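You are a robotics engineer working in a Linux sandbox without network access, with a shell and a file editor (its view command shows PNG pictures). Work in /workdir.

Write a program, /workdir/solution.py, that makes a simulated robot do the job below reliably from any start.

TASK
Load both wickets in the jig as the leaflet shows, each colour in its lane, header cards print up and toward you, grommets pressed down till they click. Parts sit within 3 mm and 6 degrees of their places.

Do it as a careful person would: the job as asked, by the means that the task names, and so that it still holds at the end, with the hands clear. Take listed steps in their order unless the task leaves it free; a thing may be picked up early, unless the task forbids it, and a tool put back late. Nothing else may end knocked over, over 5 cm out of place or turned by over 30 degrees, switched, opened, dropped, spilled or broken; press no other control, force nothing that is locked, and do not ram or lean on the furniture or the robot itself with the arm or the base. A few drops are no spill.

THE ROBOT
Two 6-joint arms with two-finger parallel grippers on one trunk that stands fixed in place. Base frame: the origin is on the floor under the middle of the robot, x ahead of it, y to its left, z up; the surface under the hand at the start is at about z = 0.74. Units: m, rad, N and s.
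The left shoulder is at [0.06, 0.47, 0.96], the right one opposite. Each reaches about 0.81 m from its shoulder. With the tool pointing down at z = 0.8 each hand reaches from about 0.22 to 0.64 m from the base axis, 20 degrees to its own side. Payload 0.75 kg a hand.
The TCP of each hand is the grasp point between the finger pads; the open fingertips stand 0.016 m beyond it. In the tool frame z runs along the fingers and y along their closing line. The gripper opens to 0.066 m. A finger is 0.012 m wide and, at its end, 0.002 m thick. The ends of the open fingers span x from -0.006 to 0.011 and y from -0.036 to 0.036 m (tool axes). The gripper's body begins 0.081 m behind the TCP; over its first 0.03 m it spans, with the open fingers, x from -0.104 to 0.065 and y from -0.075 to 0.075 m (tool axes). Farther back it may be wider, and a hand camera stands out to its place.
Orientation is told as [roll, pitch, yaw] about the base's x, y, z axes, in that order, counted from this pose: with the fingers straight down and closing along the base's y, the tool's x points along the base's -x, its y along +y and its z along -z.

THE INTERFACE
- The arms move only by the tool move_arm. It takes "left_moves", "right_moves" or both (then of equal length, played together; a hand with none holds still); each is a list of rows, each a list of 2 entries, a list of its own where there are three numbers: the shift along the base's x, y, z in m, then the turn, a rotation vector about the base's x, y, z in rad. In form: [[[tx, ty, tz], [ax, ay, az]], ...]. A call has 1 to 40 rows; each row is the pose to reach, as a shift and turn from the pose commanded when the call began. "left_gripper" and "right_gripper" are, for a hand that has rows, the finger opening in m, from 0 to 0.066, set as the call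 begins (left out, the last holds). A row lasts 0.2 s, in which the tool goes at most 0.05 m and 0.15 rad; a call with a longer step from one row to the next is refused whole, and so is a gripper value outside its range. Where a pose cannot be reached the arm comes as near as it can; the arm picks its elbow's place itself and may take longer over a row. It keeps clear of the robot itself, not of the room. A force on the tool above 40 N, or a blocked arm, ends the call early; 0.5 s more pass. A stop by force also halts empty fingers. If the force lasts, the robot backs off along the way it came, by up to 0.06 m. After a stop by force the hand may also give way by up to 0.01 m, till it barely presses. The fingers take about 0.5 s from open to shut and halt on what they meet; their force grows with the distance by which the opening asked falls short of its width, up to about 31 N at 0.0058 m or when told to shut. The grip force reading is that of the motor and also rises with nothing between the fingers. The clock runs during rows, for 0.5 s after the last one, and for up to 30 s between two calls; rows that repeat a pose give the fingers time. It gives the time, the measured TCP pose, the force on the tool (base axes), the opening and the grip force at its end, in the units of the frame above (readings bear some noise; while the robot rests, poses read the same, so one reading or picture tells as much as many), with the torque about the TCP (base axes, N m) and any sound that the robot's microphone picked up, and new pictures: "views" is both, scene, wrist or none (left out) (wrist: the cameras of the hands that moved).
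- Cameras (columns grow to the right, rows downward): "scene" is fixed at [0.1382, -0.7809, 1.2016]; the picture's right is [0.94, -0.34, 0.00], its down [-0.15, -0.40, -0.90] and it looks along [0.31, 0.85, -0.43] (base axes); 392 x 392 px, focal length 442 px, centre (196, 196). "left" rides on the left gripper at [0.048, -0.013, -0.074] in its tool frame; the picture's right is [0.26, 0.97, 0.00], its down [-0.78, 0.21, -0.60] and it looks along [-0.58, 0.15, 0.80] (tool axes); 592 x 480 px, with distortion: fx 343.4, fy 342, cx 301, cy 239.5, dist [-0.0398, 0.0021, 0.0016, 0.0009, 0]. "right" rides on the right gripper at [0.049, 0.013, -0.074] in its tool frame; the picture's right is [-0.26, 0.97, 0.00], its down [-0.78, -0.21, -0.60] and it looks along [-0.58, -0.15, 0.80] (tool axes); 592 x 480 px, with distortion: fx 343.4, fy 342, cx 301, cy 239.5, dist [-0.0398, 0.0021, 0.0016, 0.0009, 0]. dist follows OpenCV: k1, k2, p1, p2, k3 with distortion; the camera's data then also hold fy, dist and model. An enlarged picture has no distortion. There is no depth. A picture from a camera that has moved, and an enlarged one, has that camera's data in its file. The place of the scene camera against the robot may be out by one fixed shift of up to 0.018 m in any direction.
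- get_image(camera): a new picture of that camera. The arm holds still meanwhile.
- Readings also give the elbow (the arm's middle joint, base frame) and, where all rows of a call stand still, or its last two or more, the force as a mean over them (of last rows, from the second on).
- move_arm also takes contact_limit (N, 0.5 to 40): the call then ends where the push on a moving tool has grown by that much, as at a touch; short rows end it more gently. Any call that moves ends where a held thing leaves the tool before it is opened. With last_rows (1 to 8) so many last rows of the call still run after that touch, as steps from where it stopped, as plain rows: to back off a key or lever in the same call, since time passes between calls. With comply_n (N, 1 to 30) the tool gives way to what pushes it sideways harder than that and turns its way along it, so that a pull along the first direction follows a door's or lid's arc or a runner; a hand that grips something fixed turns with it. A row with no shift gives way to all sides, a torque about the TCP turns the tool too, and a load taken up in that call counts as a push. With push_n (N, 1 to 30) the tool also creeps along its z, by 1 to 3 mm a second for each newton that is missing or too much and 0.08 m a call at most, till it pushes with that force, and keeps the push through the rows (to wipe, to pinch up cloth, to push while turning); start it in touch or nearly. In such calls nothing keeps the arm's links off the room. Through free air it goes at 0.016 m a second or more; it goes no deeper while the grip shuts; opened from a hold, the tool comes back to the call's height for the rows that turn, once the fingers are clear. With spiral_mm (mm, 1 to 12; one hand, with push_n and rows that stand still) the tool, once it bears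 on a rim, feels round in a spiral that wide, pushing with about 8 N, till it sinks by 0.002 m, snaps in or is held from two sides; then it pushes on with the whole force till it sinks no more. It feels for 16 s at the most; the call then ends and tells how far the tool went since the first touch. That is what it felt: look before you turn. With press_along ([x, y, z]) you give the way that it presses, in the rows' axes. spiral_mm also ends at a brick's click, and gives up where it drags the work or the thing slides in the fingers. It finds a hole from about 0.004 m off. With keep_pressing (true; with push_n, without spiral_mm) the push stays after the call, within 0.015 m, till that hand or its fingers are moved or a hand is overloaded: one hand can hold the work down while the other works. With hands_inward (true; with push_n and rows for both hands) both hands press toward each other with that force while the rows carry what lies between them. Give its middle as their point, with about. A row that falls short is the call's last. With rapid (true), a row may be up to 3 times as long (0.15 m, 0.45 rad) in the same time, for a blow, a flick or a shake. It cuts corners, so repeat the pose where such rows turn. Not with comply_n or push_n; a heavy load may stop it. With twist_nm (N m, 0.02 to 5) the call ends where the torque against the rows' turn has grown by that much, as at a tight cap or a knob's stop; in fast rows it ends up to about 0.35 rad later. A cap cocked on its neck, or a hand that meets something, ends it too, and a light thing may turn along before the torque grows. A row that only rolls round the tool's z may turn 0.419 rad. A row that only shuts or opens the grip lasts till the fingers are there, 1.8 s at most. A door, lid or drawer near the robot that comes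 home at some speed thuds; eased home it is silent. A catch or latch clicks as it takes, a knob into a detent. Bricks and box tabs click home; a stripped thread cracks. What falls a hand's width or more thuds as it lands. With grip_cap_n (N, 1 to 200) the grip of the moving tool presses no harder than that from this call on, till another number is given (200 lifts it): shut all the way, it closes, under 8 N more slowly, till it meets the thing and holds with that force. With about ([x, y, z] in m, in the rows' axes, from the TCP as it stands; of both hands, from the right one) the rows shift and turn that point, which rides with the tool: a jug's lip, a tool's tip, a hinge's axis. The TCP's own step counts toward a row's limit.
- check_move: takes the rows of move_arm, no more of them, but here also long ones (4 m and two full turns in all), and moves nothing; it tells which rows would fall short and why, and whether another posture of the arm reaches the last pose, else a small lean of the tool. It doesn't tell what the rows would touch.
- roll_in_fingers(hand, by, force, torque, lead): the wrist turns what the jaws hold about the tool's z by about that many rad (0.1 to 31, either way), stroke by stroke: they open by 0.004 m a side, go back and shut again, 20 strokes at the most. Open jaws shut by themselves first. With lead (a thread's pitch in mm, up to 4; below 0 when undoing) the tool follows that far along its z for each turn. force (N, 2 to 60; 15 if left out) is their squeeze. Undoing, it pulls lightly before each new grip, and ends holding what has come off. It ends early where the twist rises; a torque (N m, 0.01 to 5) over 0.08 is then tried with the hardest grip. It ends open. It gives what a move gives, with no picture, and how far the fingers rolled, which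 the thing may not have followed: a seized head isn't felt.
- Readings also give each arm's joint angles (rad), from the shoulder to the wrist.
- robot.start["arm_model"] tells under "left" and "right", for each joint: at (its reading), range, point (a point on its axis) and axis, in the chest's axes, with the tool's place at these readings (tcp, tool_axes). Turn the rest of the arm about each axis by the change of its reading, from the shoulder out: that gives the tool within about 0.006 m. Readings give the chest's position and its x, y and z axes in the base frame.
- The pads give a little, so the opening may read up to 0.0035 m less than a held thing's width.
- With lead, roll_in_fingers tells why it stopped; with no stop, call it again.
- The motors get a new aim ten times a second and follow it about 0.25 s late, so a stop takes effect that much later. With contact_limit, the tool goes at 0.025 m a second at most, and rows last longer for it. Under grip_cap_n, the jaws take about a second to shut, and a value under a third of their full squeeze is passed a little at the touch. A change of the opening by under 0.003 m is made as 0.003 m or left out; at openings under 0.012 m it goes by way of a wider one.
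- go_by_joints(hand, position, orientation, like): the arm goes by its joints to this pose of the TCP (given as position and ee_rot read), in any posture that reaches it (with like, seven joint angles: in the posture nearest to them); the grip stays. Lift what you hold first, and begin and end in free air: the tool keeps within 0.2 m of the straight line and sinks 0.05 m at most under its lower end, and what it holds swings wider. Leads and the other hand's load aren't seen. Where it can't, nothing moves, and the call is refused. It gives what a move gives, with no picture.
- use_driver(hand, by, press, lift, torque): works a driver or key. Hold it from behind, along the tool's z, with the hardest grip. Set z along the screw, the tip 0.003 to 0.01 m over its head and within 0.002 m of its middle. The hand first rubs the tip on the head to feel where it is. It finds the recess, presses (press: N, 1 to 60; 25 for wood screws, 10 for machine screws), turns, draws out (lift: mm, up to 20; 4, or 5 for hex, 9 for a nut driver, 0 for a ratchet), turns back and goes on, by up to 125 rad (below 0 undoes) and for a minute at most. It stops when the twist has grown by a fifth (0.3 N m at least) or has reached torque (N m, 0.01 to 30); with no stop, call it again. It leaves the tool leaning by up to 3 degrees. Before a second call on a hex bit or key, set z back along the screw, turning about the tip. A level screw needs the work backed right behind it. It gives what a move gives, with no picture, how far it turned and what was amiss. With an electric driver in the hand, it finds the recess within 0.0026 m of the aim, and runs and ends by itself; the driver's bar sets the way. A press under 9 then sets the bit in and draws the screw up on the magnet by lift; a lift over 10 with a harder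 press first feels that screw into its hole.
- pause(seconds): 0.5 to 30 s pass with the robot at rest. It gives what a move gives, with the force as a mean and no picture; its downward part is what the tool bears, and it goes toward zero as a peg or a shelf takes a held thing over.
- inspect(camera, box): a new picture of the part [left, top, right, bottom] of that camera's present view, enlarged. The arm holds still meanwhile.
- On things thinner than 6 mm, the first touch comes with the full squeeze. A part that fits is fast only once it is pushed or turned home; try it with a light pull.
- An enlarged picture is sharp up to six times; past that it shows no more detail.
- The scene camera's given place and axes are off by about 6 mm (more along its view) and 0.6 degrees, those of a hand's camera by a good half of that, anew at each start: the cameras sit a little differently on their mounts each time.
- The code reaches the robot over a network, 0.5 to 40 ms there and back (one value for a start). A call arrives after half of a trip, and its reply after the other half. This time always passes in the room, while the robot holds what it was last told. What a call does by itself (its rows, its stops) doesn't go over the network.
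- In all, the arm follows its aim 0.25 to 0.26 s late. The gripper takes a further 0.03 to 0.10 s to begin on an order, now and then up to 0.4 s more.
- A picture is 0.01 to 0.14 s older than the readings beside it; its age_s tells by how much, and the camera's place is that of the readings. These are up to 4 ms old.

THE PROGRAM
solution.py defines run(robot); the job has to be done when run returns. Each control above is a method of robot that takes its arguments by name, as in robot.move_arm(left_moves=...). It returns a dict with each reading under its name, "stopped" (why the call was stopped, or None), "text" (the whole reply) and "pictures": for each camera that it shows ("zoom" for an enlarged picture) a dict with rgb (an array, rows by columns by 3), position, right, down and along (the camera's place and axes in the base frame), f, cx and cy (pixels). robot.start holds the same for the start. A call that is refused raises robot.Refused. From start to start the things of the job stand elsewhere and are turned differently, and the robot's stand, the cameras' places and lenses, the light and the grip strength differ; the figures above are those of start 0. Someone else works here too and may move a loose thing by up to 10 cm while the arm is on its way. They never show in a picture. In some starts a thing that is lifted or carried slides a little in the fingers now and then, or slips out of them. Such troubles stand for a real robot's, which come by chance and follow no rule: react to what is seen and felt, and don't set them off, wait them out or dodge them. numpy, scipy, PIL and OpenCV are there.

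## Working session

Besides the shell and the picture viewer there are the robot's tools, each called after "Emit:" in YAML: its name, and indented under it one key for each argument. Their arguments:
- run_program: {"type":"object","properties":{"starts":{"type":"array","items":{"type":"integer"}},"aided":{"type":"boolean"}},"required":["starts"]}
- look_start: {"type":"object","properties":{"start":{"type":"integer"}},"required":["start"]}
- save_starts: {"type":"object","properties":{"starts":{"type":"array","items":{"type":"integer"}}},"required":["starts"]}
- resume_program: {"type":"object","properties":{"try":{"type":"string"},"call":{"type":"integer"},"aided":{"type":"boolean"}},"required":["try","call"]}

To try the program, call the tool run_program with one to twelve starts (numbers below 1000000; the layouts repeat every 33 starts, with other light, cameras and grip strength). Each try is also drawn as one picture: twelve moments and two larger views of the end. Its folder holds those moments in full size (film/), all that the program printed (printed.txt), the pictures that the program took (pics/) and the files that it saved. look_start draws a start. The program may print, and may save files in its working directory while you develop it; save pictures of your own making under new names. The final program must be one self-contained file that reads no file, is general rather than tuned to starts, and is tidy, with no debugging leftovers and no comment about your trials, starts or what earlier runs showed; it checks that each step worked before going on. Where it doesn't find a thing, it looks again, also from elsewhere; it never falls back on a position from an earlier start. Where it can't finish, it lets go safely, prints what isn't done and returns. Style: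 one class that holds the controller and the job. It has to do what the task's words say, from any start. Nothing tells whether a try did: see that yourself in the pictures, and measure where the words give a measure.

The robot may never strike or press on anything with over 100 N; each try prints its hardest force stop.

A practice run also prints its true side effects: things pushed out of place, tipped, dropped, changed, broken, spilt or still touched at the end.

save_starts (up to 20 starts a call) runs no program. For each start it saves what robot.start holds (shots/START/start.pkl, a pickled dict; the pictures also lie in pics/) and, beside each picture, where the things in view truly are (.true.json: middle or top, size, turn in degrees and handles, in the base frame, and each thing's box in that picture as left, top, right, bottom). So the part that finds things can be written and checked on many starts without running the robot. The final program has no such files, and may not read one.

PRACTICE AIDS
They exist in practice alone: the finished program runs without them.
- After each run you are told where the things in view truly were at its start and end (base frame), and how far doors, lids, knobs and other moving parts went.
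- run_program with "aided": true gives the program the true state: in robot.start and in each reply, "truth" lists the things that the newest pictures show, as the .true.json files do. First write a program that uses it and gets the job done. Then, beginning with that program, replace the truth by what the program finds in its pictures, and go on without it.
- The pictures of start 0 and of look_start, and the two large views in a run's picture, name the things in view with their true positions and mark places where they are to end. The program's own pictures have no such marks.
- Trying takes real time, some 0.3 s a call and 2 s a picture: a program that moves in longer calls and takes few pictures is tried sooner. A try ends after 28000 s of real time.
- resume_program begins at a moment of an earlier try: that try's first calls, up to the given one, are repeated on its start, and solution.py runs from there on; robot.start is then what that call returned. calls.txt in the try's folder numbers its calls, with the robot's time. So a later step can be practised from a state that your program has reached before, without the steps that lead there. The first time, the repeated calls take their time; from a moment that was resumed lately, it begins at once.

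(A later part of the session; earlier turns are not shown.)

View /workdir/runs/073_start405/film.png

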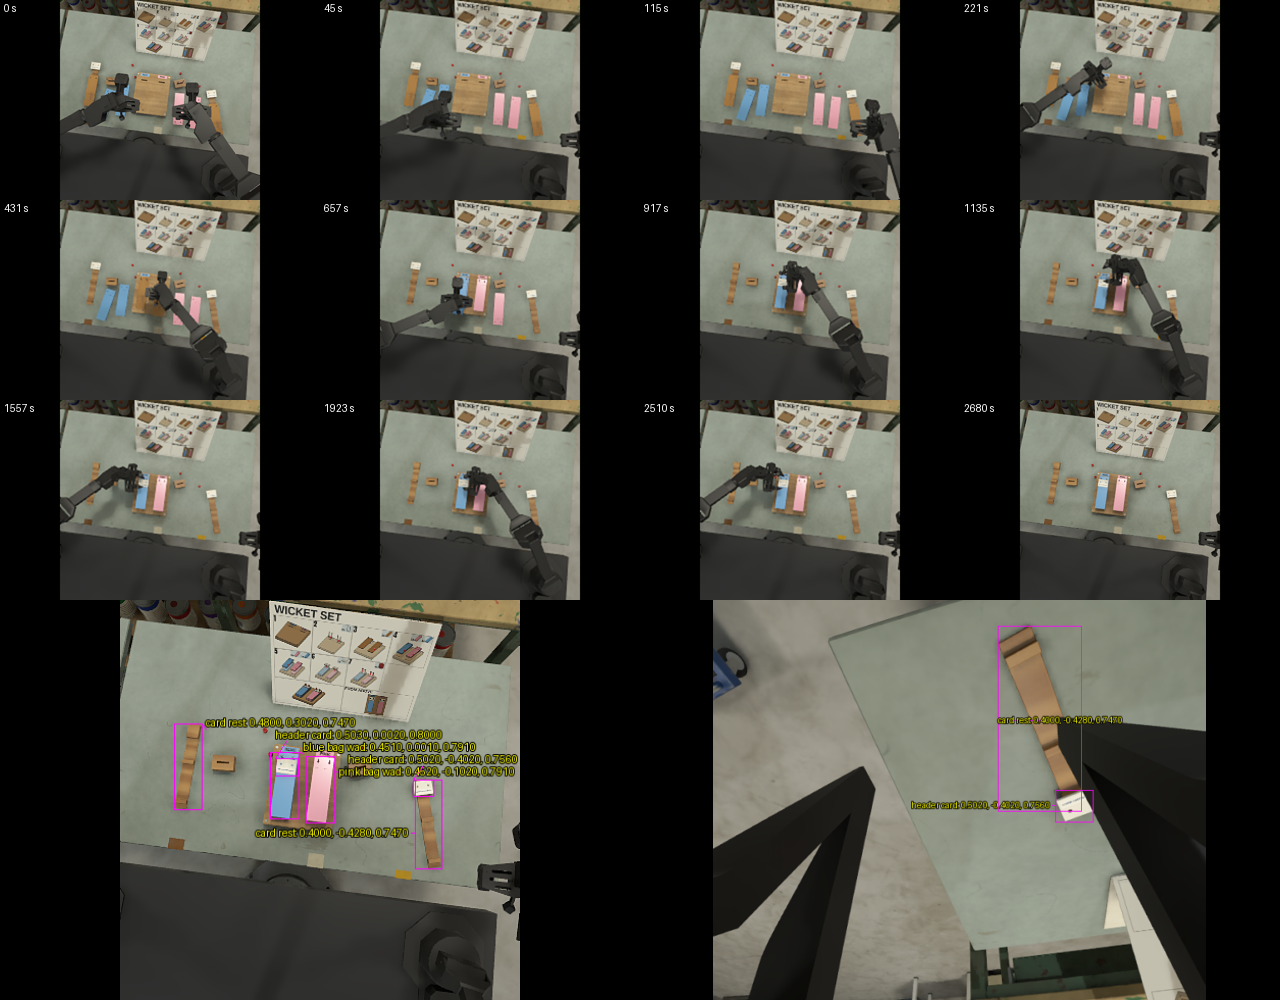

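```bash
cd /workdir && sed -n 420,800p solution.py
```

```text
        x, y, z = np.moveaxis(poses[..., :3, 3] - HAND * poses[..., :3, 2] - arm.shoulder, -1, 0)
        upper, crank = length(UPPER_ARM), np.arctan2(UPPER_ARM[0], UPPER_ARM[2])
        cosine = (x * x + y * y + z * z - upper ** 2 - FOREARM ** 2) / (2 * upper * FOREARM)
        bend = np.arccos(np.clip(cosine, -1, np.cos(0.2)))
        swing = np.arctan2(y, x)
        lift = np.arctan2(np.hypot(x, y), z) - np.arctan2(FOREARM * np.sin(bend), upper + FOREARM * np.cos(bend))
        wrist = spin(1, -lift - bend) @ spin(2, -swing) @ poses
        q = np.stack([swing, lift - crank, bend + crank, np.arctan2(wrist[..., 1, 2], wrist[..., 0, 2]),
                      np.arccos(np.clip(wrist[..., 2, 2], -1, 1)), np.arctan2(wrist[..., 2, 1], -wrist[..., 2, 0])], -1)
        q = q - arm.offsets
        room = np.minimum(q - arm.limits[:, 0], arm.limits[:, 1] - q).min(-1)
        room = np.minimum.reduce([room, np.cos(0.2) - cosine + 0.02, q[..., 4] - 0.25, 1.9 - abs(q[..., 3]),
                                  MOST_BEND - q[..., 2], 3 * (x + arm.shoulder[0] - TRUNK_FRONT)])
        return np.clip(q, arm.limits[:, 0] + 0.02, arm.limits[:, 1] - 0.02), room - 0.02

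    def read(self, reply):
        """Takes over the readings of a reply; the joint and tool readings are weighed together."""
        self.reply = reply
        self.snaps += any(sound in str(reply.get("heard")) for sound in ("snap", "click"))
        weights = np.repeat([1 / 0.00013, 1 / 0.0006], 3)
        for arm in self.arms:
            q = np.array(reply[arm.side + "_joint angles"])[arm.joints] * arm.signs
            tool, jacobian = self.links(arm, q)[-1], self.jacobian(arm, q) * weights[:, None]
            turn = Rotation.from_euler("xyz", reply[arm.side + "_ee_rot"]).as_matrix() @ (DOWN @ inverse(tool))[:3, :3]
            error = np.append(reply[arm.side + "_position"] - tool[:3, 3], Rotation.from_matrix(turn).as_rotvec())
            information = jacobian.T @ jacobian + np.eye(6) / 0.0006 ** 2
            arm.q = q + np.linalg.solve(information, jacobian.T @ (error * weights))
            arm.opening = reply[arm.side + "_gripper_width"]
            if arm.held:
                arm.held.pose = self.tool(arm) @ arm.grip
        return reply

    # ---------------------------------------------------------------- motion

    @staticmethod
    def lead(q, ways):
        """How far the command must be ahead of joints that move these ways."""
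        sag, play = (table[0] + np.clip(q[1], -0.3, 1.2) * (table[1] - table[0]) for table in (SAG, PLAY))
        return sag + ways * play

    def anchor(self, arm):
        """Makes the commanded pose known by commanding the present one outright."""
        command = arm.q + self.lead(arm.q, 0)
        pose = self.links(arm, command)[-1]
        arm.command, arm.ways = arm.q, np.zeros(6)
        with suppress(self.robot.Refused):
            self.read(self.robot.go_by_joints(
                hand=arm.side, position=pose[:3, 3].tolist(),
                orientation=Rotation.from_matrix((pose @ DOWN)[:3, :3]).as_euler("xyz").tolist(),
                like=list(self.reply[arm.side + "_joint angles"])))
            arm.command = command

    def follow(self, arm, waypoints, stride=0.04, opening=None, **options):
        """Commands the joint waypoints in turn, at most stride m a row."""
        rows, last = [], arm.command
        for waypoint in waypoints:
            poses = self.links(arm, np.linspace(last, waypoint, 9))[-1]
            steps = twist(inverse(poses[:-1]) @ poses[1:])
            count = 8 * max(length(steps[:, :3]).max() / stride, length(steps[:, 3:]).max() / (3.2 * stride))
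            rows += list(np.linspace(last, waypoint, max(1, int(np.ceil(count))) + 1)[1:])
            last = waypoint
        if opening is not None:
            options[arm.side + "_gripper"] = float(opening)
        while rows:
            start = self.links(arm, arm.command)[-1]
            poses = self.links(arm, np.array(rows[:40]))[-1]
            turns = twist(poses @ inverse(start))[:, 3:]
            count = int(np.argmax(np.append(length(turns) > 2.6, True)))
            moves = np.stack([poses[:, :3, 3] - start[:3, 3], turns], 1)[:count].tolist()
            self.read(self.robot.move_arm(**{arm.side + "_moves": moves}, **options))
            arm.command, rows = rows[count - 1], rows[count:]
            if self.reply["stopped"]:
                reason, arm.stopped = self.reply["stopped"], True
                if arm.held and "left the tool" in reason:
                    self.lose(arm)
                self.anchor(arm)
                raise Trouble(f"the {arm.side} arm was stopped: {reason}")

    def commands(self, arm, path, extra=0.0):
        """The commands that take the joints from where they are through these readings."""
        commands = []
        for last, q in zip([arm.q, *path], path):
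            arm.ways = np.where(abs(q - last) > 0.0003, np.sign(q - last), arm.ways)
            commands += [stop + self.lead(stop, arm.ways) + extra for stop in ((q,) if commands else (last, q))]
        return commands

    def glide(self, arm, pose, stride=0.008, opening=None):
        """Moves the tool straight to a pose. What the command leads by beyond the rule is kept up."""
        start = self.tool(arm)
        step = twist(inverse(start) @ pose)
        count = int(max(length(step[:3]), length(step[3:]) / 5) / stride) + 1
        shares = np.arange(1, count + 1)[:, None] / count
        path = self.joints_for(arm, start @ frame(shares * step[:3], shares * step[3:]))[0]
        commands = self.commands(arm, path, np.clip(arm.command - arm.q - self.lead(arm.q, arm.ways), -0.012, 0.012))
        self.follow(arm, commands + commands[-1:] * 2, opening=opening)

    def rise(self, arm, height, stride=0.008, opening=None):
        """Moves the tool straight up, or down."""
        self.glide(arm, raised(self.tool(arm), height), stride, opening)

    def nod(self, arm, height):
        """Lifts or lowers the tool by the shoulder alone, whose friction then can't throw it off sideways."""
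        before, step = self.lead(arm.q, arm.ways), np.zeros(6)
        step[1] = height / self.jacobian(arm, arm.q)[2, 1]
        arm.ways[1] = np.sign(step[1])
        self.follow(arm, [arm.command + step + self.lead(arm.q, arm.ways) - before] * 2, 0.008)

    def miss(self, arm, pose, point):
        """The shift of a point that rides with the tool, and the turn, still needed to reach a tool pose."""
        tool = self.tool(arm)
        return np.append(apply(pose, point) - apply(tool, point), twist(pose @ inverse(tool))[3:])

    def settle(self, arm, pose, point=TIP):
        """Brings the tool to within a few millimetres of a pose in free air."""
        for attempt in range(7):
            miss = self.miss(arm, pose, point)
            if length(miss[:3]) < 0.0025 + 0.0003 * attempt and length(miss[3:]) < 0.02:
                return
            if attempt == 3:
                self.anchor(arm)
            self.glide(arm, pose)
        raise Trouble(f"the {arm.side} arm stays off its aim")

    def correction(self, arm, pose, point):
        """A step of the joints with little friction against a point's level miss, at the price of a slight lean."""
        light, weights, step = [0, 3, 4, 5], np.array([1, 1, 0, 0.02, 0.02, 0.1]), np.zeros(6)
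        miss = self.miss(arm, pose, point).reshape(2, 3) @ arm.base[:3, :3]
        jacobian = self.jacobian(arm, arm.q, point)[:, light]
        step[light] = np.linalg.lstsq(jacobian * weights[:, None], miss.ravel() * weights, None)[0]
        arm.ways = np.where(abs(step) > 0.0003, np.sign(step), arm.ways)
        return 0.7 * np.clip(step, -0.02, 0.02)

    def trim(self, arm, pose, point, tolerance, attempts=12):
        """Takes out a point's level miss."""
        for attempt in range(attempts):
            if length(self.miss(arm, pose, point)[:2]) < tolerance * (1 + attempt / 12):
                return
            self.follow(arm, [arm.command + self.correction(arm, pose, point)] * 2)

    def sink(self, arm, pose, point, stride=0.002):
        """Lowers the tool till a point is at a pose's height. False if it stays above."""
        for _ in range(3):
            if self.miss(arm, pose, point)[2] < -0.001:
                self.rise(arm, self.miss(arm, pose, point)[2], stride)
        return self.miss(arm, pose, point)[2] > -0.002

    def approach(self, arm, pose, point, tolerance):
        """Comes down on a pose in small steps, so that all joints are under way and a point is on its line."""
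        self.settle(arm, raised(pose, 0.008), point)
        for height, slack in ((0.004, 1.6), (0, 1)):
            self.rise(arm, min(self.miss(arm, pose, point)[2] + height, -0.001), 0.002)
            self.trim(arm, pose, point, slack * tolerance)

    def relax(self, arm):
        """Takes back the command to where the arm is, so that it no longer pushes."""
        arm.ways = np.zeros(6)
        self.follow(arm, [arm.q + self.lead(arm.q, arm.ways)] * 2, 0.01)

    def set_fingers(self, arm, opening, squeeze=200):
        self.follow(arm, [arm.command] * 3, opening=opening, grip_cap_n=squeeze)

    # ---------------------------------------------------------------- collisions

    def of_kind(self, *kinds):
        return [thing for thing in self.things if thing.kind in kinds]

    def solids(self, without=()):
        """The solids of all known things but the given ones."""
        return solids_of(thing for thing in self.things if not any(thing is other for other in without))

    def loaded(self):
        """The solids of the parts that are in their places."""
        return solids_of(thing for thing in self.things if thing.placed)

    @staticmethod
    def hand_spheres(opening):
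        """Spheres (x, y, z, radius) that cover the gripper, in the tool frame."""
        spheres = []
        for rise in (0.001, 0.004, 0.009, 0.015, 0.023, 0.033, 0.046, 0.062, 0.080):
            z = TIP[2] - rise
            front, rear, inner, outer = (np.interp(-z, -FINGER[:, 0], column) for column in FINGER[:, 1:].T)
            radius = (outer - inner) / 2
            for x, side in product(np.linspace(front + radius, rear - radius, 3), (1, -1)):
                spheres.append((x, side * (opening / 2 + inner + radius), z, radius))
        spheres += [(x, y, -0.096, 0.020) for x, y in grid((-0.014, 0.014), np.linspace(-0.061, 0.061, 7))]
        spheres += [(0.054, y, -0.083, 0.016) for y in (-0.015, 0, 0.015)] + [(0.035, 0, -0.09, 0.01)]
        spheres += [(x, y, -0.118, 0.025) for x, y in grid((-0.085, -0.06), (-0.008, 0.008))]
        spheres += [(0, 0, z, 0.042) for z in (-0.135, -0.17, -0.205)]
        return np.array(spheres)

    @staticmethod
    def part_spheres(kind, pose):
        """Spheres that cover a part at this pose."""
        low, high = BOXES[kind]
        radius = (high - low).min() / 2
        spots = [np.linspace(a + radius, b - radius, 1 + int(np.ceil((b - a - 2 * radius) / 0.012 - 1e-6)))
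                 for a, b in zip(low, high)]
        centres = apply(pose, grid(*spots))
        return np.column_stack([centres, np.full(len(centres), radius)])

    @staticmethod
    def clearance(poses, spheres, solids, floor=0.0):
        """The least gap between the spheres, carried by each pose, and the solids or the floor."""
        centres = apply(poses.astype(np.float32), spheres[:, :3])
        gap = centres[..., 2] - floor
        bounds = corners([centres.reshape(-1, 3).min(0), centres.reshape(-1, 3).max(0)])
        for solid in solids.astype(np.float32):
            if (bounds @ solid[:, :3].T + solid[:, 3]).min(0).max() < 0.07:
                gap = np.minimum(gap, np.maximum.reduce([centres @ plane[:3] + plane[3] for plane in solid]))
        return (gap - spheres[:, 3]).min(-1)

    def travel(self, arm, goal, opening=None):
        """Goes through free air to these joint readings, rising as far as the way needs."""
        spheres = self.hand_spheres(max(arm.opening, opening or 0))
        if arm.held:
            spheres = np.vstack([spheres, self.part_spheres(arm.held.kind, arm.grip)])
        solids = self.solids(without=[arm.held])
        ends = self.tool(arm, np.array([arm.q, goal]))
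        best = None
        for height in (0, 0.06, 0.09, 0.12, 0.15, 0.18, 0.22, 0.26):
            lifted = frame(np.outer(np.maximum(height - ends[:, 2, 3], 0), (0, 0, 1))) @ ends
            high = [q if np.allclose(pose, end) else self.joints_for(arm, pose)[0]
                    for q, pose, end in zip((arm.q, goal), lifted, ends)]
            gap = self.clearance(self.tool(arm, np.linspace(*high, 40)), spheres, solids).min()
            if best is None or gap > best[0] + 0.002:
                best = gap, high
            if gap > 0.025:
                break
        route = [arm.q, *best[1], goal]
        route = [q for last, q in zip(route, route[1:]) if abs(q - last).max() > 1e-6] + [goal]
        self.follow(arm, self.commands(arm, route), 0.025 if arm.held else 0.045, opening)

    def park(self, arm):
        """Takes an arm out of the way, high on its own side."""
        pose = arm.base @ frame((0.27, arm.outward * 0.52, TABLE_Z + 0.26)) @ DOWN
        goal = self.joints_for(arm, pose)[0]
        if abs(goal - arm.q).max() > 0.15:
            self.travel(arm, goal)

    def take_turn(self, arm):
        """Parks the other arm, so that this one has the table to itself."""
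        for other in self.arms:
            if other is not arm:
                self.park(other)
        self.active = arm

    # ---------------------------------------------------------------- pictures

    def look(self, arm):
        """A rectified picture from the hand's camera, with what is needed to measure in it."""
        self.follow(arm, [arm.command], views="wrist")
        picture = self.reply["pictures"][arm.side]
        image = cv2.remap(np.float32(picture["rgb"]), *arm.rectify, cv2.INTER_CUBIC, borderMode=cv2.BORDER_REPLICATE)
        view = Record(arm=arm, q=arm.q, opening=arm.opening, image=cv2.GaussianBlur(image, (0, 0), 0.7),
                      focal=arm.focal, centre=arm.centre, camera=self.tool(arm) @ arm.mount, masked=False)
        self.mask_fingers(view)
        return view

    @staticmethod
    def mask_fingers(view):
        """Notes which pixels of a view show the room, not the fingers."""
        fingers = np.array([planes(block) for block in finger_blocks(view.opening)])
        view.free = cv2.erode(np.float32(~silhouette(view, view.arm.mount, fingers)), np.ones((9, 9)), borderValue=0)

    def mask_known(self, view):
        """Blanks out the leaflet and the edges of all known things in a view, lest they pass for a lost thing."""
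        solids, view.masked = self.solids(), True
        leaflet = silhouette(view, view.camera, solids_of(self.of_kind("leaflet")))
        view.free *= cv2.erode(np.float32(~leaflet), np.ones((15, 15)))
        for thing in self.things:
            points = self.visible_edges(view, thing.kind, thing.pose, solids, 2)[0]
            for column, row in project(view, apply(inverse(view.camera) @ thing.pose, points)):
                cv2.circle(view.free, (round(column), round(row)), 2, 0, -1)

    def learn_table_colour(self, view):
        """Takes the commonest near-grey colour on the table as the camera's white balance."""
        arm = view.arm
        spots = apply(arm.base, grid(np.arange(0.22, 0.6, 0.004), np.arange(-0.4, 0.5, 0.004), [TABLE_Z]))
        shades = np.log(values_at(view, view.image, spots)[values_at(view, view.free, spots) > 0.9] + 4)
        tints = shades[:, [0, 2]] - shades[:, 1:2]
        counts, reds, blues = np.histogram2d(*tints.T, np.arange(-0.2, 0.14, 0.01))
        red, blue = np.unravel_index(cv2.GaussianBlur(counts, (0, 0), 1.5).argmax(), counts.shape)
        common = length(tints - (reds[red] + 0.005, blues[blue] + 0.005)) < 0.035
        arm.table_colour = np.percentile(shades[common], 60, axis=0).astype(np.float32)

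    @staticmethod
    def tints(view):
        """Each pixel's colour against the table's, as in COLOURS."""
        red, green, blue = cv2.split(np.log(np.maximum(view.image, 0) + 4) - view.arm.table_colour)
        return red - green, blue - green, green

    def likeness(self, view, kind):
        """How well each pixel has the thing's colour, from -1 to 1; 0 where the fingers are."""
        (red, blue, green), (want_red, want_blue, darkest) = self.tints(view), COLOURS[kind]
        strength = float(np.hypot(want_red, want_blue))
        along, across = (red * want_red + blue * want_blue) / strength, (red * want_blue - blue * want_red) / strength
        glare = np.clip((view.image.min(-1) - 190) / 50, 0, 1) * (kind in WADS)
        miss = np.maximum(0.55 * strength * (1 - glare) - along, 0) + np.maximum(along - 1.3 * strength - 0.05, 0)
        miss = (miss / 0.06) ** 2 + (across / (0.1 if darkest > 0 else 0.05 + 0.12 * strength) / (1 + glare)) ** 2
        miss += (np.minimum(green - darkest, 0) / 0.1) ** 2
        return (2 * np.exp(-miss / 2) - 1) * view.free

    @staticmethod
    def edge_field(image, free):
        """Per pixel, the direction of any edge as a doubled-angle vector of length up to 1."""
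        dx, dy = (cv2.Sobel(image, cv2.CV_32F, *order, scale=1 / 8) for order in ((1, 0), (0, 1)))
        xx, yy, xy = ((a * b) @ np.ones(3, np.float32) for a, b in ((dx, dx), (dy, dy), (dx, dy)))
        return np.dstack([xx - yy, 2 * xy]) * (free / (xx + yy + 60))[..., None]

    # ---------------------------------------------------------------- measuring

    @staticmethod
    def visible_edges(view, kind, pose, solids, spacing):
        """Points on a thing's visible edges, about spacing pixels apart, and the edges' directions."""
        eye = view.camera[:3, 3]
        local_eye = apply(inverse(pose), eye)
        points, directions = [np.zeros((0, 3))], [np.zeros((0, 3))]
        for start, end in outline(kind, local_eye):
            span, distance = length(end - start), length((start + end) / 2 - local_eye)
            slant = np.sqrt(max(1 - ((end - start) @ ((start + end) / 2 - local_eye) / span / distance) ** 2, 0))
            count = max(1, int(span * slant / distance * view.focal / spacing))
            points.append(start + np.outer((np.arange(count) + 0.5) / count, end - start))
            directions.append(np.tile((end - start) / span, (count, 1)))
        points, directions = np.vstack(points), np.vstack(directions)
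        seen = ~hidden(eye, apply(pose, points), solids)
        return points[seen], directions[seen]

    def locate(self, kind, guess, views, spread, pivot=None, without=()):
        """Fits a thing's edges to the views.

        spread holds the six standard deviations of the guess along and about the pivot's axes.
        The result tells the pose, the share of visible edge points that met an edge (support),
        their number, the share of the top that has the right colour, and the fit's information.
        """
        pivot = guess @ frame(BOXES[kind].mean(0)) if pivot is None else pivot
        spread, seat = np.asarray(spread, float), inverse(pivot) @ guess
        solids = self.solids(without) if kind != "fingers" else np.zeros((0, 6, 4))
        clues = [self.clues(view, kind, guess, solids) for view in views]
        shifts = self.random.normal(size=(1500, 6)) * spread
        shifts[0] = 0
        for blur, scatter in ((6, 0.3), (3, 0.12), (2, 0.05), (1.2, 0)):
            poses = pivot @ frame(shifts[:, :3], shifts[:, 3:]) @ seat
            score = sum(self.agreement(clue, poses, blur) for clue in clues)
            score = score / max(score.max(), 1e-6) - 0.004 * ((shifts / spread) ** 2).sum(1)
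            best = shifts[np.argsort(-score)[:40]]
            shifts = np.repeat(best, 20, 0)
            shifts += self.random.normal(size=shifts.shape) * spread * scatter
            shifts[::20] = best
        starts = (best[0], best[12], np.zeros(6))
        fits = [self.refine(kind, clues, pivot, seat, shift, spread, solids) for shift in starts]
        return max(fits, key=lambda fit: fit.merit)

    def clues(self, view, kind, pose, solids):
        """What one view offers for finding a thing near this pose."""
        eye, (low, high) = view.camera[:3, 3], BOXES.get(kind, (0, 0))
        free = view.free if kind != "fingers" else cv2.erode(np.ones_like(view.free), np.ones((9, 9)), borderValue=0)
        points, directions = self.visible_edges(view, kind, pose, solids, 12)
        clue = Record(view=view, free=free, points=points, directions=directions, colour=None)
        if kind == "wicket":  # the glints along the wire would pass for its edges
            clue.view = Record(**vars(view))
            clue.view.image = cv2.morphologyEx(view.image, cv2.MORPH_OPEN, np.ones((5, 5)))
        if kind == "wicket" and not view.arm.held and (view.masked or pose[2, 2] < 0.7):
            # Dropped wire is known by being thin.
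            size = 2 * int(3 * LEG_RADIUS * view.focal / length(middle_of(kind, pose) - eye)) + 3
            clue.thin = view.image - cv2.medianBlur(np.uint8(np.clip(view.image, 0, 255)), size)
            contrast = cv2.blur(clue.thin ** 2 @ np.ones(3, np.float32), (3, 3))
            clue.colour = (contrast - 60) / (contrast + 60) * free
            face = np.vstack([grid([0], [LEG_Y, -LEG_Y], np.linspace(0.008, 0.078, 10)),
                              grid([0], np.linspace(-0.012, 0.012, 5), [LEG_RADIUS])])
        elif kind in COLOURS and kind != "leaflet" and view.arm.table_colour is not None:
            inset = np.linspace(0.2, 0.8, 4) if kind == "grommet" else np.linspace(0.06, 0.94, 6)
            clue.colour, face = self.likeness(view, kind), low + grid(inset, inset, [1]) * (high - low)
        if clue.colour is not None:
            clue.face = face[~hidden(eye, apply(pose, face), solids)]
            clue.colour = clue.colour if len(clue.face) else None
        clue.field = self.edge_field(clue.view.image, free)
        return clue

    @staticmethod
    def agreement(clue, poses, blur):
        """How well a view's edges and colours agree with each of the poses."""
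```

```bash
cd /workdir && sed -n 800,1200p solution.py
```

```text
        """How well a view's edges and colours agree with each of the poses."""
        if not len(clue.points):
            return np.zeros(len(poses))
        poses = (inverse(clue.view.camera) @ poses).astype(np.float32)
        pixels = project(clue.view, apply(poses, clue.points))
        du, dv = np.moveaxis(project(clue.view, apply(poses, clue.points + 0.001 * clue.directions)) - pixels, -1, 0)
        field = sample(cv2.GaussianBlur(clue.field, (0, 0), blur), pixels)
        match = (field[..., 0] * (dv * dv - du * du) - field[..., 1] * 2 * du * dv) / (du * du + dv * dv + 1e-9)
        score = match.sum(1) * (1 + blur / 2)
        if clue.colour is not None:
            face = project(clue.view, apply(poses, clue.face))
            colour = sample(cv2.GaussianBlur(clue.colour, (0, 0), blur / 2), face)
            score += 0.4 * len(clue.points) * colour.mean(1)
        return score

    def refine(self, kind, clues, pivot, seat, shift, spread, solids):
        """Draws a pose onto the nearest edges by robust least squares."""
        pose = pivot @ frame(shift[:3], shift[3:]) @ seat
        edges = [self.visible_edges(clue.view, kind, pose, solids, 5) for clue in clues]
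        for reach in (5, 3, 2, 2):
            moved = pivot @ frame(shift[:3], shift[3:])
            found = [self.edge_offsets(clue, moved @ seat, *edge, moved[:3, 3], reach)
                     for clue, edge in zip(clues, edges)]
            slopes, offsets, weights = (np.concatenate(column) for column in zip(*found))
            slopes = (slopes.reshape(-1, 2, 3) @ pivot[:3, :3]).reshape(-1, 6)
            step = np.zeros(6)
            for _ in range(5):
                weighted = slopes.T * weights / (1 + ((slopes @ step - offsets) / (0.25 * reach)) ** 2)
                information = weighted @ slopes
                step = np.linalg.solve(information + np.diag(spread ** -2), weighted @ offsets - shift / spread ** 2)
            shift = shift + step
        pose = pivot @ frame(shift[:3], shift[3:]) @ seat
        colours = [values_at(clue.view, clue.colour, apply(pose, clue.face))
                   for clue in clues if clue.colour is not None]
        colours = np.concatenate(colours + [[]])
        met = (weights > 0) & (abs(slopes @ step - offsets) < 1)
        support = met.sum() / max(len(met), 1)
        colour = np.mean(colours[colours != 0] > 0) if colours.any() else 1.0
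        if kind == "wicket" and colours.any():  # its edges are faint, so its thinness counts as much
            support = (support + colour ** 2) / 2
        return Record(pose=pose, support=support, count=len(met), merit=(2 * support - 1) * len(met), pivot=moved,
                      colour=colour, shown=np.sum(colours > 0) / max(len(colours), 1), information=information)

    @staticmethod
    def edge_offsets(clue, pose, points, directions, centre, reach):
        """For edge points in view: how their pixels move with the pose, and the way to the picture's edge."""
        view = clue.view
        local = apply(inverse(view.camera) @ pose, points)
        pixels = project(view, local)
        along = project(view, apply(inverse(view.camera) @ pose, points + 1e-4 * directions)) - pixels
        normals = along[:, ::-1] * (1, -1) / (length(along)[:, None] + 1e-12)
        steps = np.arange(-reach - 1, reach + 1.1, 0.5)
        lines = pixels[:, None] + normals[:, None] * steps[:, None]
        seen = (local[:, 2] > 0.02) & (sample(clue.free, lines).min(1) > 0.5) if len(points) else []
        if not np.any(seen):
            return np.zeros((0, 6)), np.zeros(0), np.zeros(0)
        profile = sample(view.image, lines[seen])
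        strength = length(profile[:, 2:] - profile[:, :-2])
        before, at, after = strength[:, :-2], strength[:, 1:-1], strength[:, 2:]
        peaks = at * (at >= before) * (at > after) * np.exp(-0.5 * (steps[2:-2] / reach) ** 2)
        best = np.arange(len(peaks)), peaks.argmax(1)
        bend = np.minimum(before[best] - 2 * at[best] + after[best], -1e-6)
        offsets = steps[2:-2][best[1]] + np.clip(0.25 * (before[best] - after[best]) / bend, -0.5, 0.5)
        weights = np.clip((at[best] - 4) / 12, 0, 1) * (peaks[best] > 0)
        local, normals = local[seen], normals[seen]
        slope = np.column_stack([normals, -(normals * local[:, :2]).sum(1) / local[:, 2]]) * view.focal / local[:, 2:]
        slope = slope @ view.camera[:3, :3].T
        return np.hstack([slope, np.cross(apply(pose, points[seen]) - centre, slope)]), offsets, weights

    def candidates(self, kind, views, area, height, most, without=()):
        """Level poses, best first, at which a thing's colour and size show in the area (low and high x, y)."""
        box = BOXES[kind] * ((0.06, 1, 0) if kind == "leaflet" else 1)  # the leaflet is known by its foot
        cell = 0.002 if kind == "grommet" else 0.003
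        xs, ys = (np.arange(low, high, cell) for low, high in np.transpose(area))
        spots = grid(xs, ys, [height + box[1, 2]])
        solids = self.solids(without)
        total, seen = np.zeros((2, len(xs), len(ys)), np.float32)
        coarse = grid(xs[::3], ys[::3], [height + box[1, 2]])
        for view in views:
            local = apply(inverse(view.camera), spots)
            pixels = project(view, local).reshape(len(xs), len(ys), 2)
            clear = np.float32(~hidden(view.camera[:3, 3], coarse, solids)).reshape(len(xs[::3]), -1)
            weight = cv2.resize(clear, (len(ys), len(xs))) * ((0.35 / length(local)) ** 3).reshape(total.shape)
            total += weight * sample(self.likeness(view, kind), pixels)
            seen += weight * sample(view.free, pixels)
        evidence = total / (seen + 0.05)
        half, rim = (box[1, :2] - box[0, :2]) / 2, 0.007
        size = int(np.ceil((length(half) + rim) / cell))
        offsets = grid(np.arange(-size, size + 1) * cell, np.arange(-size, size + 1) * cell, [0])
        best, turn = np.full((2,) + total.shape, -9.0)
        for angle in [0] if kind == "grommet" else np.radians(np.arange(-90, 90, 4)):
            outside = (abs(apply(spin(2, -angle), offsets)[:, :2]) - half).max(1).reshape(2 * size + 1, -1)
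            inner, outer = outside < 0, (outside > 0.001) & (outside < rim)
            kernel = np.float32(0.6 * inner / inner.sum() - 0.4 * outer / outer.sum())
            score = cv2.filter2D(evidence, -1, kernel, borderType=cv2.BORDER_CONSTANT)
            turn[score > best], best = angle, np.maximum(best, score)
        poses, spots = [], spots.reshape(total.shape + (3,))
        while len(poses) < most and best.max() > 0.2:
            peak = np.unravel_index(best.argmax(), best.shape)
            pose = frame(spots[peak], (0, 0, turn[peak]))
            poses.append(pose @ frame(-np.append(box[:, :2].mean(0), box[1, 2])))
            best[(abs((spots - spots[peak]) @ pose[:3, :2]) < 1.5 * half).all(-1)] = -9
        return poses

    # ---------------------------------------------------------------- calibration

    def viewpoint(self, arm, target, distance, yaw, lean):
        """Joint readings that aim the camera at a point, with the hand as near to this yaw and lean as can be."""
        yaws, leans = grid(np.radians(np.arange(-180, 180, 10)), np.radians(np.arange(-50, 51, 5))).T
        aimed = frame(-apply(arm.mount, (0, -0.05 * distance, distance)))
        poses = frame(target) @ spin(2, yaws) @ spin(1, -leans) @ DOWN @ aimed
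        q, room = self.joints_for(arm, poses)
        usable = np.flatnonzero((room > 0.02) & (poses[:, 2, 3] > 0.11))
        if len(usable):
            usable = usable[self.clearance(poses[usable], self.hand_spheres(OPEN), self.solids()) > 0.025]
        if not len(usable):
            return None
        return q[usable[np.argmin((wrap(yaws - yaw) ** 2 + (3 * (leans - lean)) ** 2)[usable])]]

    def look_at(self, arm, target, distance, yaw, lean):
        """A view of a point, or None where the arm can't get one."""
        for farther in (0, 0.05, 0.1, 0.2):
            q = self.viewpoint(arm, target, distance + farther, yaw, lean)
            if q is not None:
                self.take_turn(arm)
                self.travel(arm, q, None if arm.held else OPEN)
                return self.look(arm)
        return None

    def note_sighting(self, view, kind, fit):
        """Keeps the camera pose that a fit to the jig or the fingers implies, and calibrates anew."""
        seen = inverse(view.camera) @ fit.pivot
        lever = np.eye(6)
        lever[:3, 3:] = np.cross(np.eye(3), -inverse(seen)[:3, 3])
        floor = lever @ np.diag(np.repeat([0.0002, 0.0005], 3) ** 2) @ lever.T
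        doubt = np.linalg.inv(fit.information + np.eye(6)) + floor
        view.arm.sightings.append(Record(q=view.q, of_jig=kind == "jig", seen=seen, seat=inverse(fit.pose) @ fit.pivot,
                                         weight=np.linalg.cholesky(np.linalg.inv(doubt)).T))
        self.calibrate(view.arm)
        view.camera = self.tool(view.arm, view.q) @ view.arm.mount
        self.mask_fingers(view)

    def calibrate(self, arm):
        """Fits the arm's place, its joint offsets and its camera's mount to all its sightings."""
        q, of_jig, seen, seat, weight = (np.array([getattr(sighting, key) for sighting in arm.sightings])
                                         for key in ("q", "of_jig", "seen", "seat", "weight"))
        doubts = np.array([1, 1, 0.005, 0.002, 0.002, 1] + [0.025] * 6 + [0.004] * 3 + [0.01] * 3)
        expected = np.append(twist(arm.base) * (1, 1, 0, 0, 0, 1) - (0, 0, TABLE_Z, 0, 0, 0), np.zeros(12))

        def adopt(values):
            arm.base, arm.offsets = frame(values[:3], values[3:6]), values[6:12]
            arm.mount = arm.given_mount @ frame(values[12:15], values[15:])

        def residuals(values):
            adopt(values)
            cameras = np.where(of_jig[:, None, None], self.tool(arm, q), np.eye(4)) @ arm.mount
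            errors = np.einsum("nij,nj->ni", weight, twist(inverse(cameras @ seen) @ seat))
            errors /= (1 + (errors ** 2).sum(1, keepdims=True) / 36) ** 0.25
            return np.append(errors, (values - expected) / doubts)

        start = np.concatenate([twist(arm.base), arm.offsets, twist(inverse(arm.given_mount) @ arm.mount)])
        adopt(least_squares(residuals, start, x_scale=1e-3, max_nfev=30).x)

    def find_jig(self, arm):
        """Looks for the jig with an arm that isn't calibrated yet, and ties the arm to the jig's frame."""
        known = self.of_kind("jig")
        middle = np.array((-0.07, 0, 0) if known else (0.44, 0.04, 0))
        for x, y, yaw in ((0, 0, 0), (0, 0.1, 0.3), (0, -0.12, -0.3), (0.06, 0, -0.6 * arm.outward)):
            view = self.look_at(arm, middle + (x, y, 0), 0.40, yaw, -0.3)
            if view is None:
                continue
            self.learn_table_colour(view)
            if not arm.sightings:
                tool = self.tool(arm, view.q)
                fit = self.locate("fingers", tool, [view], [0.003] * 3 + [0.008] * 3, tool @ frame(TIP))
                if fit.support < 0.6:
                    continue
                self.note_sighting(view, "fingers", fit)
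            area = [middle[:2] - 0.35, middle[:2] + 0.35]
            for guess in [np.eye(4)] if known else self.candidates("jig", [view], area, 0, 1):
                fit = self.locate("jig", guess, [view], (0.012, 0.012, 0.012, 0.03, 0.03, 0.05), without=known)
                if fit.support > 0.7 and fit.count > 80 and abs(heading(fit.pose)) < 0.6:
                    change = inverse(fit.pose)
                    arm.base, view.camera = change @ arm.base, change @ view.camera
                    fit.pivot, fit.pose = change @ fit.pivot, np.eye(4)
                    self.note_sighting(view, "jig", fit)
                    if not known:
                        self.add("jig", np.eye(4))
                        for other in self.arms:
                            other.base = arm.base
                    return view
        raise Trouble("the jig wasn't found")

    def sight_jig(self, view, doubt):
        """Adds a view's sight of the jig to the calibration; doubt is how far (m) it may be from its place."""
        spread = np.array([1, 1, 0.7, 2, 2, 3]) * doubt
        fit = self.locate("jig", np.eye(4), [view], spread, without=self.of_kind("jig"))
        if fit.support > 0.6 and fit.count > 60:
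            self.note_sighting(view, "jig", fit)
            return True
        return False

    def prepare_arm(self, arm):
        """Calibrates an arm on views of the jig from many sides. Returns the views."""
        views, sighted = [self.find_jig(arm)], 1
        for x, y, distance, yaw, lean in JIG_VIEWS:
            target = (x, y * arm.outward, JIG_TOP)
            view = self.look_at(arm, target, distance, np.radians(yaw) * arm.outward, np.radians(lean))
            if view and self.sight_jig(view, 0.008 if sighted < 4 else 0.003):
                views.append(view)
                sighted += 1
            if sighted == 9:
                break
        if sighted < 6:
            raise Trouble(f"the {arm.side} arm couldn't be calibrated")
        for view in views:
            view.camera = self.tool(arm, view.q) @ arm.mount
        return views

    def overview(self, arm):
        """Views of this arm's half of the table."""
        spots = apply(arm.base, [(x, y * arm.outward + 0.03, TABLE_Z) for x, y in TABLE_VIEWS])
        views = [self.look_at(arm, spot, 0.38, 0, -0.35) for spot in spots]
        return [view for view in views if view]

    # ---------------------------------------------------------------- survey

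    def best_views(self, kind, pose, views):
        """The three views that show a thing best: the nearer and the more complete, the better."""
        def exposure(view):
            points = self.visible_edges(view, kind, pose, solids[:0], 12)[0]
            local = apply(inverse(view.camera) @ pose, points)
            shown = sample(view.free, project(view, local)[None])[0] * (local[:, 2] > 0.02)
            return np.mean(shown * ~hidden(view.camera[:3, 3], apply(pose, points), solids)) ** 3 / length(local).mean()

        solids = self.solids()
        return sorted(views, key=exposure, reverse=True)[:3]

    def fit_resting(self, kind, guess, views, doubt, without=()):
        """Fits a thing that may be off its guess by doubt (m) along the table, but hardly in height or tilt."""
        points = apply(guess, corners(BOXES[kind]))
        reach = min(length((points - points.mean(0))[:, :2]).max(), 0.12)
        turn = {"grommet": 1e-4, "wicket": 0.03}.get(kind, doubt / reach) if guess[2, 2] > 0.7 else doubt / reach
        tilt = 0.02 if kind == "wicket" else 0.005
        rise = 0.0005 if kind in CARDS and guess[2, 3] > JIG_TOP - 0.004 else 0.0015  # heights are surest on the jig
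        return self.locate(kind, guess, views, (doubt, doubt, rise, tilt, tilt, turn), frame(points.mean(0)), without)

    def fit_anyhow(self, kind, guess, views, doubt, without=()):
        """Fits a thing whose ends may be off its guess by doubt (m) in any direction."""
        half = np.ptp(BOXES[kind], axis=0) / 2
        turns = (0.1, 0.1, 1e-4) if kind == "grommet" else doubt / np.sqrt(half @ half - half ** 2)
        return self.locate(kind, guess, views, (doubt, doubt, doubt, *turns), without=without)

    def recognise(self, kind, guess, views, fitter, doubt):
        """Fits a thing, either way round, to the views that show it best. None unless it fits well."""
        views, middle = self.best_views(kind, guess, views), frame(BOXES[kind].mean(0))
        ways = [guess, guess @ middle @ spin(2, np.pi) @ inverse(middle)][:1 + (kind in FLAT)]
        fit = max((fitter(kind, way, views, doubt) for way in ways), key=lambda fit: fit.merit)
        shown = fit.colour > 0.4 and fit.shown >= {"wicket": 0.45, "grommet": 0.15}.get(kind, 0)
        return fit if fit.support > 0.5 and fit.count > 20 and shown and not self.taken(kind, fit.pose) else None

    @staticmethod
    def is_plainly_grommet(kind, fit):
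        """Whether its colour vouches for a grommet, whose edges are faint when it lies on its side."""
        return kind == "grommet" and fit.shown > 0.6

    def taken(self, kind, pose):
        """Whether a thing at this pose would have its middle in a known thing. A wicket has room for other things."""
        spots = [(apply(inverse(thing.pose), middle_of(kind, pose)), BOXES[thing.kind]) for thing in self.things
                 if (thing.kind == "wicket") == (kind == "wicket")]
        return any((spot > low).all() and (spot < high).all() for spot, (low, high) in spots)

    def covers(self, kind, pose):
        """Whether a thing at this pose would lie over or under a known one of its kind."""
        spots = [apply(inverse(thing.pose), middle_of(kind, pose)) for thing in self.of_kind(kind)]
        return any(((spot > BOXES[kind][0]) & (spot < BOXES[kind][1]))[:2].all() for spot in spots)

    def add(self, kind, pose, astray=False):
        """Notes a thing; astray tells that it no longer lies where it did at the start."""
        self.things.append(Record(kind=kind, pose=pose, astray=astray, blank=False, placed=False, snapped=False))
        return self.things[-1]

    def forget(self, thing):
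        """Strikes a thing that isn't where it was; a wicket may have gone together with its holder."""
        self.last_seen = middle_of(thing.kind, thing.pose) * (1, 1, 0)
        gone = [thing] + [holder for holder in self.of_kind("holder")
                          if thing.kind == "wicket" and length(holder.pose[:3, 3] - thing.pose[:3, 3]) < 0.01]
        self.things = [other for other in self.things if not any(other is item for item in gone)]

    def lose(self, arm):
        """Notes that the held part has slipped out, and may have knocked a wicket."""
        self.forget(arm.held)
        arm.held = None
        for lane in self.lanes:
            lane.views = []

    def missing(self):
        """The kinds of which too few things are known."""
        return [kind for kind, count in COUNTS.items() if len(self.of_kind(kind)) < count]

    def find_leaflet(self, views):
        """Adds the leaflet if it shows: its foot gives its line, and its sides its place on that line."""
        kind, solids, fits = "leaflet", self.solids(), []
        for guess in self.candidates(kind, views, BEHIND_JIG, 0, 3):
            if abs(heading(guess)) < 0.6:
                pose = self.fit_resting(kind, guess, self.best_views(kind, guess, views), 0.012).pose
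                poses = pose @ frame(grid([0], np.arange(-0.22, 0.22, 0.002), [0]))
                scores = sum(self.agreement(self.clues(view, kind, pose, solids), poses, 2) for view in views)
                fit = self.recognise(kind, poses[scores.argmax()], views, self.fit_resting, 0.004)
                fits += [(scores.max(), fit.pose)] if fit else []
        if fits:
            self.add(kind, max(fits, key=lambda fit: fit[0])[1])

    def survey(self, views, area, kinds):
        """Adds the things of these kinds that lie level in the area, on the table or on a card rest."""
        for kind in filter(COLOURS.get, kinds):
            guesses = [guess for height in ((REST_TOP, 0) if kind in CARDS else (0,))
                       for guess in self.candidates(kind, views, area, height, COUNTS[kind] + 2)
                       if not self.taken(kind, guess)]
            fits = [self.recognise(kind, guess, views, self.fit_resting, 0.004) for guess in guesses]
            for fit in sorted(filter(None, fits), key=lambda fit: -fit.merit):
                if kind in self.missing() and not self.covers(kind, fit.pose):
                    card = self.add(kind, fit.pose)
                    if kind == "backing" and card.pose[2, 3] > REST_TOP / 2 and len(self.of_kind("rest")) < 2:
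                        self.add("rest", card.pose @ frame((-0.03, 0, -REST_TOP)))

    def check_holders(self):
        """Takes a close look for a missing wicket at each holder that isn't known to have one."""
        for holder in self.of_kind("holder"):
            guess = raised(holder.pose, SLOT_FLOOR)
            if "wicket" in self.missing() and not self.taken("wicket", guess):
                wicket = self.add("wicket", guess)
                middle, yaw = middle_of("wicket", guess), wrap(2 * heading(guess)) / 2
                view = self.look_at(self.nearest_arm(middle), middle, 0.22, yaw, -0.2)
                if not (view and self.measure(wicket, view, 0.002)):
                    self.things.pop()

    def dropped(self, kind, seat, spots, relief):
        """The poses in which a part comes to rest on a relief when it is let down at each x, y and yaw."""
        seat = frame(-middle_of(kind, seat)) @ seat
        spheres = np.float32(self.part_spheres(kind, seat))
        tips = np.cross(spheres[:, :3] / np.maximum(abs(spheres[:, :3]).max(0), 0.02) ** 2, (0, 0, 1))
        poses = frame(spots * (1, 1, 0), spots * (0, 0, 1))
        for step in np.geomspace(0.008, 0.0002, 22):  # the side that bears is raised till the middle lies lowest
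            centres = apply(np.float32(poses), spheres[:, :3])
            needs = sample(relief.heights, (centres[..., 1::-1] - relief.corner[::-1]) / relief.cell) - centres[..., 2]
            poses = poses @ frame(turn=step * tips)[needs.argmax(1)]
        poses[:, 2, 3] = needs.max(1) + spheres[0, 3]
        return poses @ seat

    def likely_poses(self, kind, seat, views, area, relief):
        """The few distinct poses of a dropped part in the area that agree best with the views."""
        alike = solids_of(thing for thing in self.things if kind in COLOURS and thing.kind in COLOURS
                          and length(np.subtract(COLOURS[thing.kind], COLOURS[kind])[:2]) < 0.2)
        clues = [self.clues(view, kind, frame(view.camera[:3, 3] * (1, 1, 0) + (0.1, 0, 0)) @ seat, alike[:0])
                 for view in views]
        for clue in clues:
            if kind == "wicket":
                clue.field = self.edge_field(1.5 * clue.thin, clue.free)
            if clue.colour is not None:
                clue.colour[silhouette(clue.view, clue.view.camera, alike) & (clue.colour > 0)] = 0
        size = np.ptp(BOXES[kind], axis=0).max()
        count = 15000 + int(6e5 * np.ptp(area, axis=0).prod())
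        spots = self.random.uniform([*area[0], -np.pi], [*area[1], np.pi], (count, 3))
        for blur, keep, scatter in ((6, 1000, 0.004), (4, 400, 0.002), (2.5, 400, 0)):
            poses = [self.dropped(kind, seat, some, relief) for some in np.array_split(spots, 1 + len(spots) // 10000)]
            scores = np.concatenate([sum(self.agreement(clue, some, blur) for clue in clues) for some in poses])
            best = np.argsort(-scores)[:keep]
            poses, spots = np.concatenate(poses)[best], np.repeat(spots[best], 15, 0)
            spots += self.random.normal(size=spots.shape) * scatter * np.array([1, 1, 2 / size])
        distinct = []
        while len(poses) and len(distinct) < 3:
            distinct.append(poses[0])
            poses = poses[length(middle_of(kind, poses) - middle_of(kind, poses[0])) > 0.012]
        return distinct

    def best_fit(self, kind, views, area):
        """The best fit, or None, of a thing that lies anyhow in the area.

        It may be in its place or stuck on the way there, lie on the table or on others, or be propped on the legs.
        """
        guesses = [place.pose for place in self.places if place.kind == kind and not place.thing][:1]
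        if guesses:
            poses = wedged(guesses[0]) if kind == "wicket" else hanging(kind, guesses[0])
            clues = [self.clues(view, kind, guesses[0], solids_of([])) for view in views]
            guesses.append(poses[sum(self.agreement(clue, poses, 3) for clue in clues).argmax()])
        solids = self.solids(without=self.of_kind("wicket", "leaflet"))
        props = [planes(apply(wicket.pose, corners(PROP))) for wicket in self.of_kind("wicket")
                 if kind in FLAT and (abs(wicket.pose[:2, 3] - area.mean(0)) < np.ptp(area, axis=0) / 2 + 0.1).all()]
        for seat, bearers in product(seats(kind), [solids, [*solids, *props]] if props else [solids]):
            guesses += self.likely_poses(kind, seat, views, area, relief_of(bearers, area))
        fits = filter(None, (self.recognise(kind, guess, views, self.fit_anyhow, 0.003) for guess in guesses))
        return max(fits, key=lambda fit: fit.merit, default=None)

    def look_round(self, point, distance, turn):
        """Views of a point from three sides, with the known things blanked out."""
        arm = self.nearest_arm(point)
        views = [self.look_at(arm, point, distance, yaw + turn, lean)
                 for yaw, lean in ((-0.8, -0.3), (0, -0.55), (0.8, -0.3))]
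        views = [view for view in views if view]
        for view in views:
```

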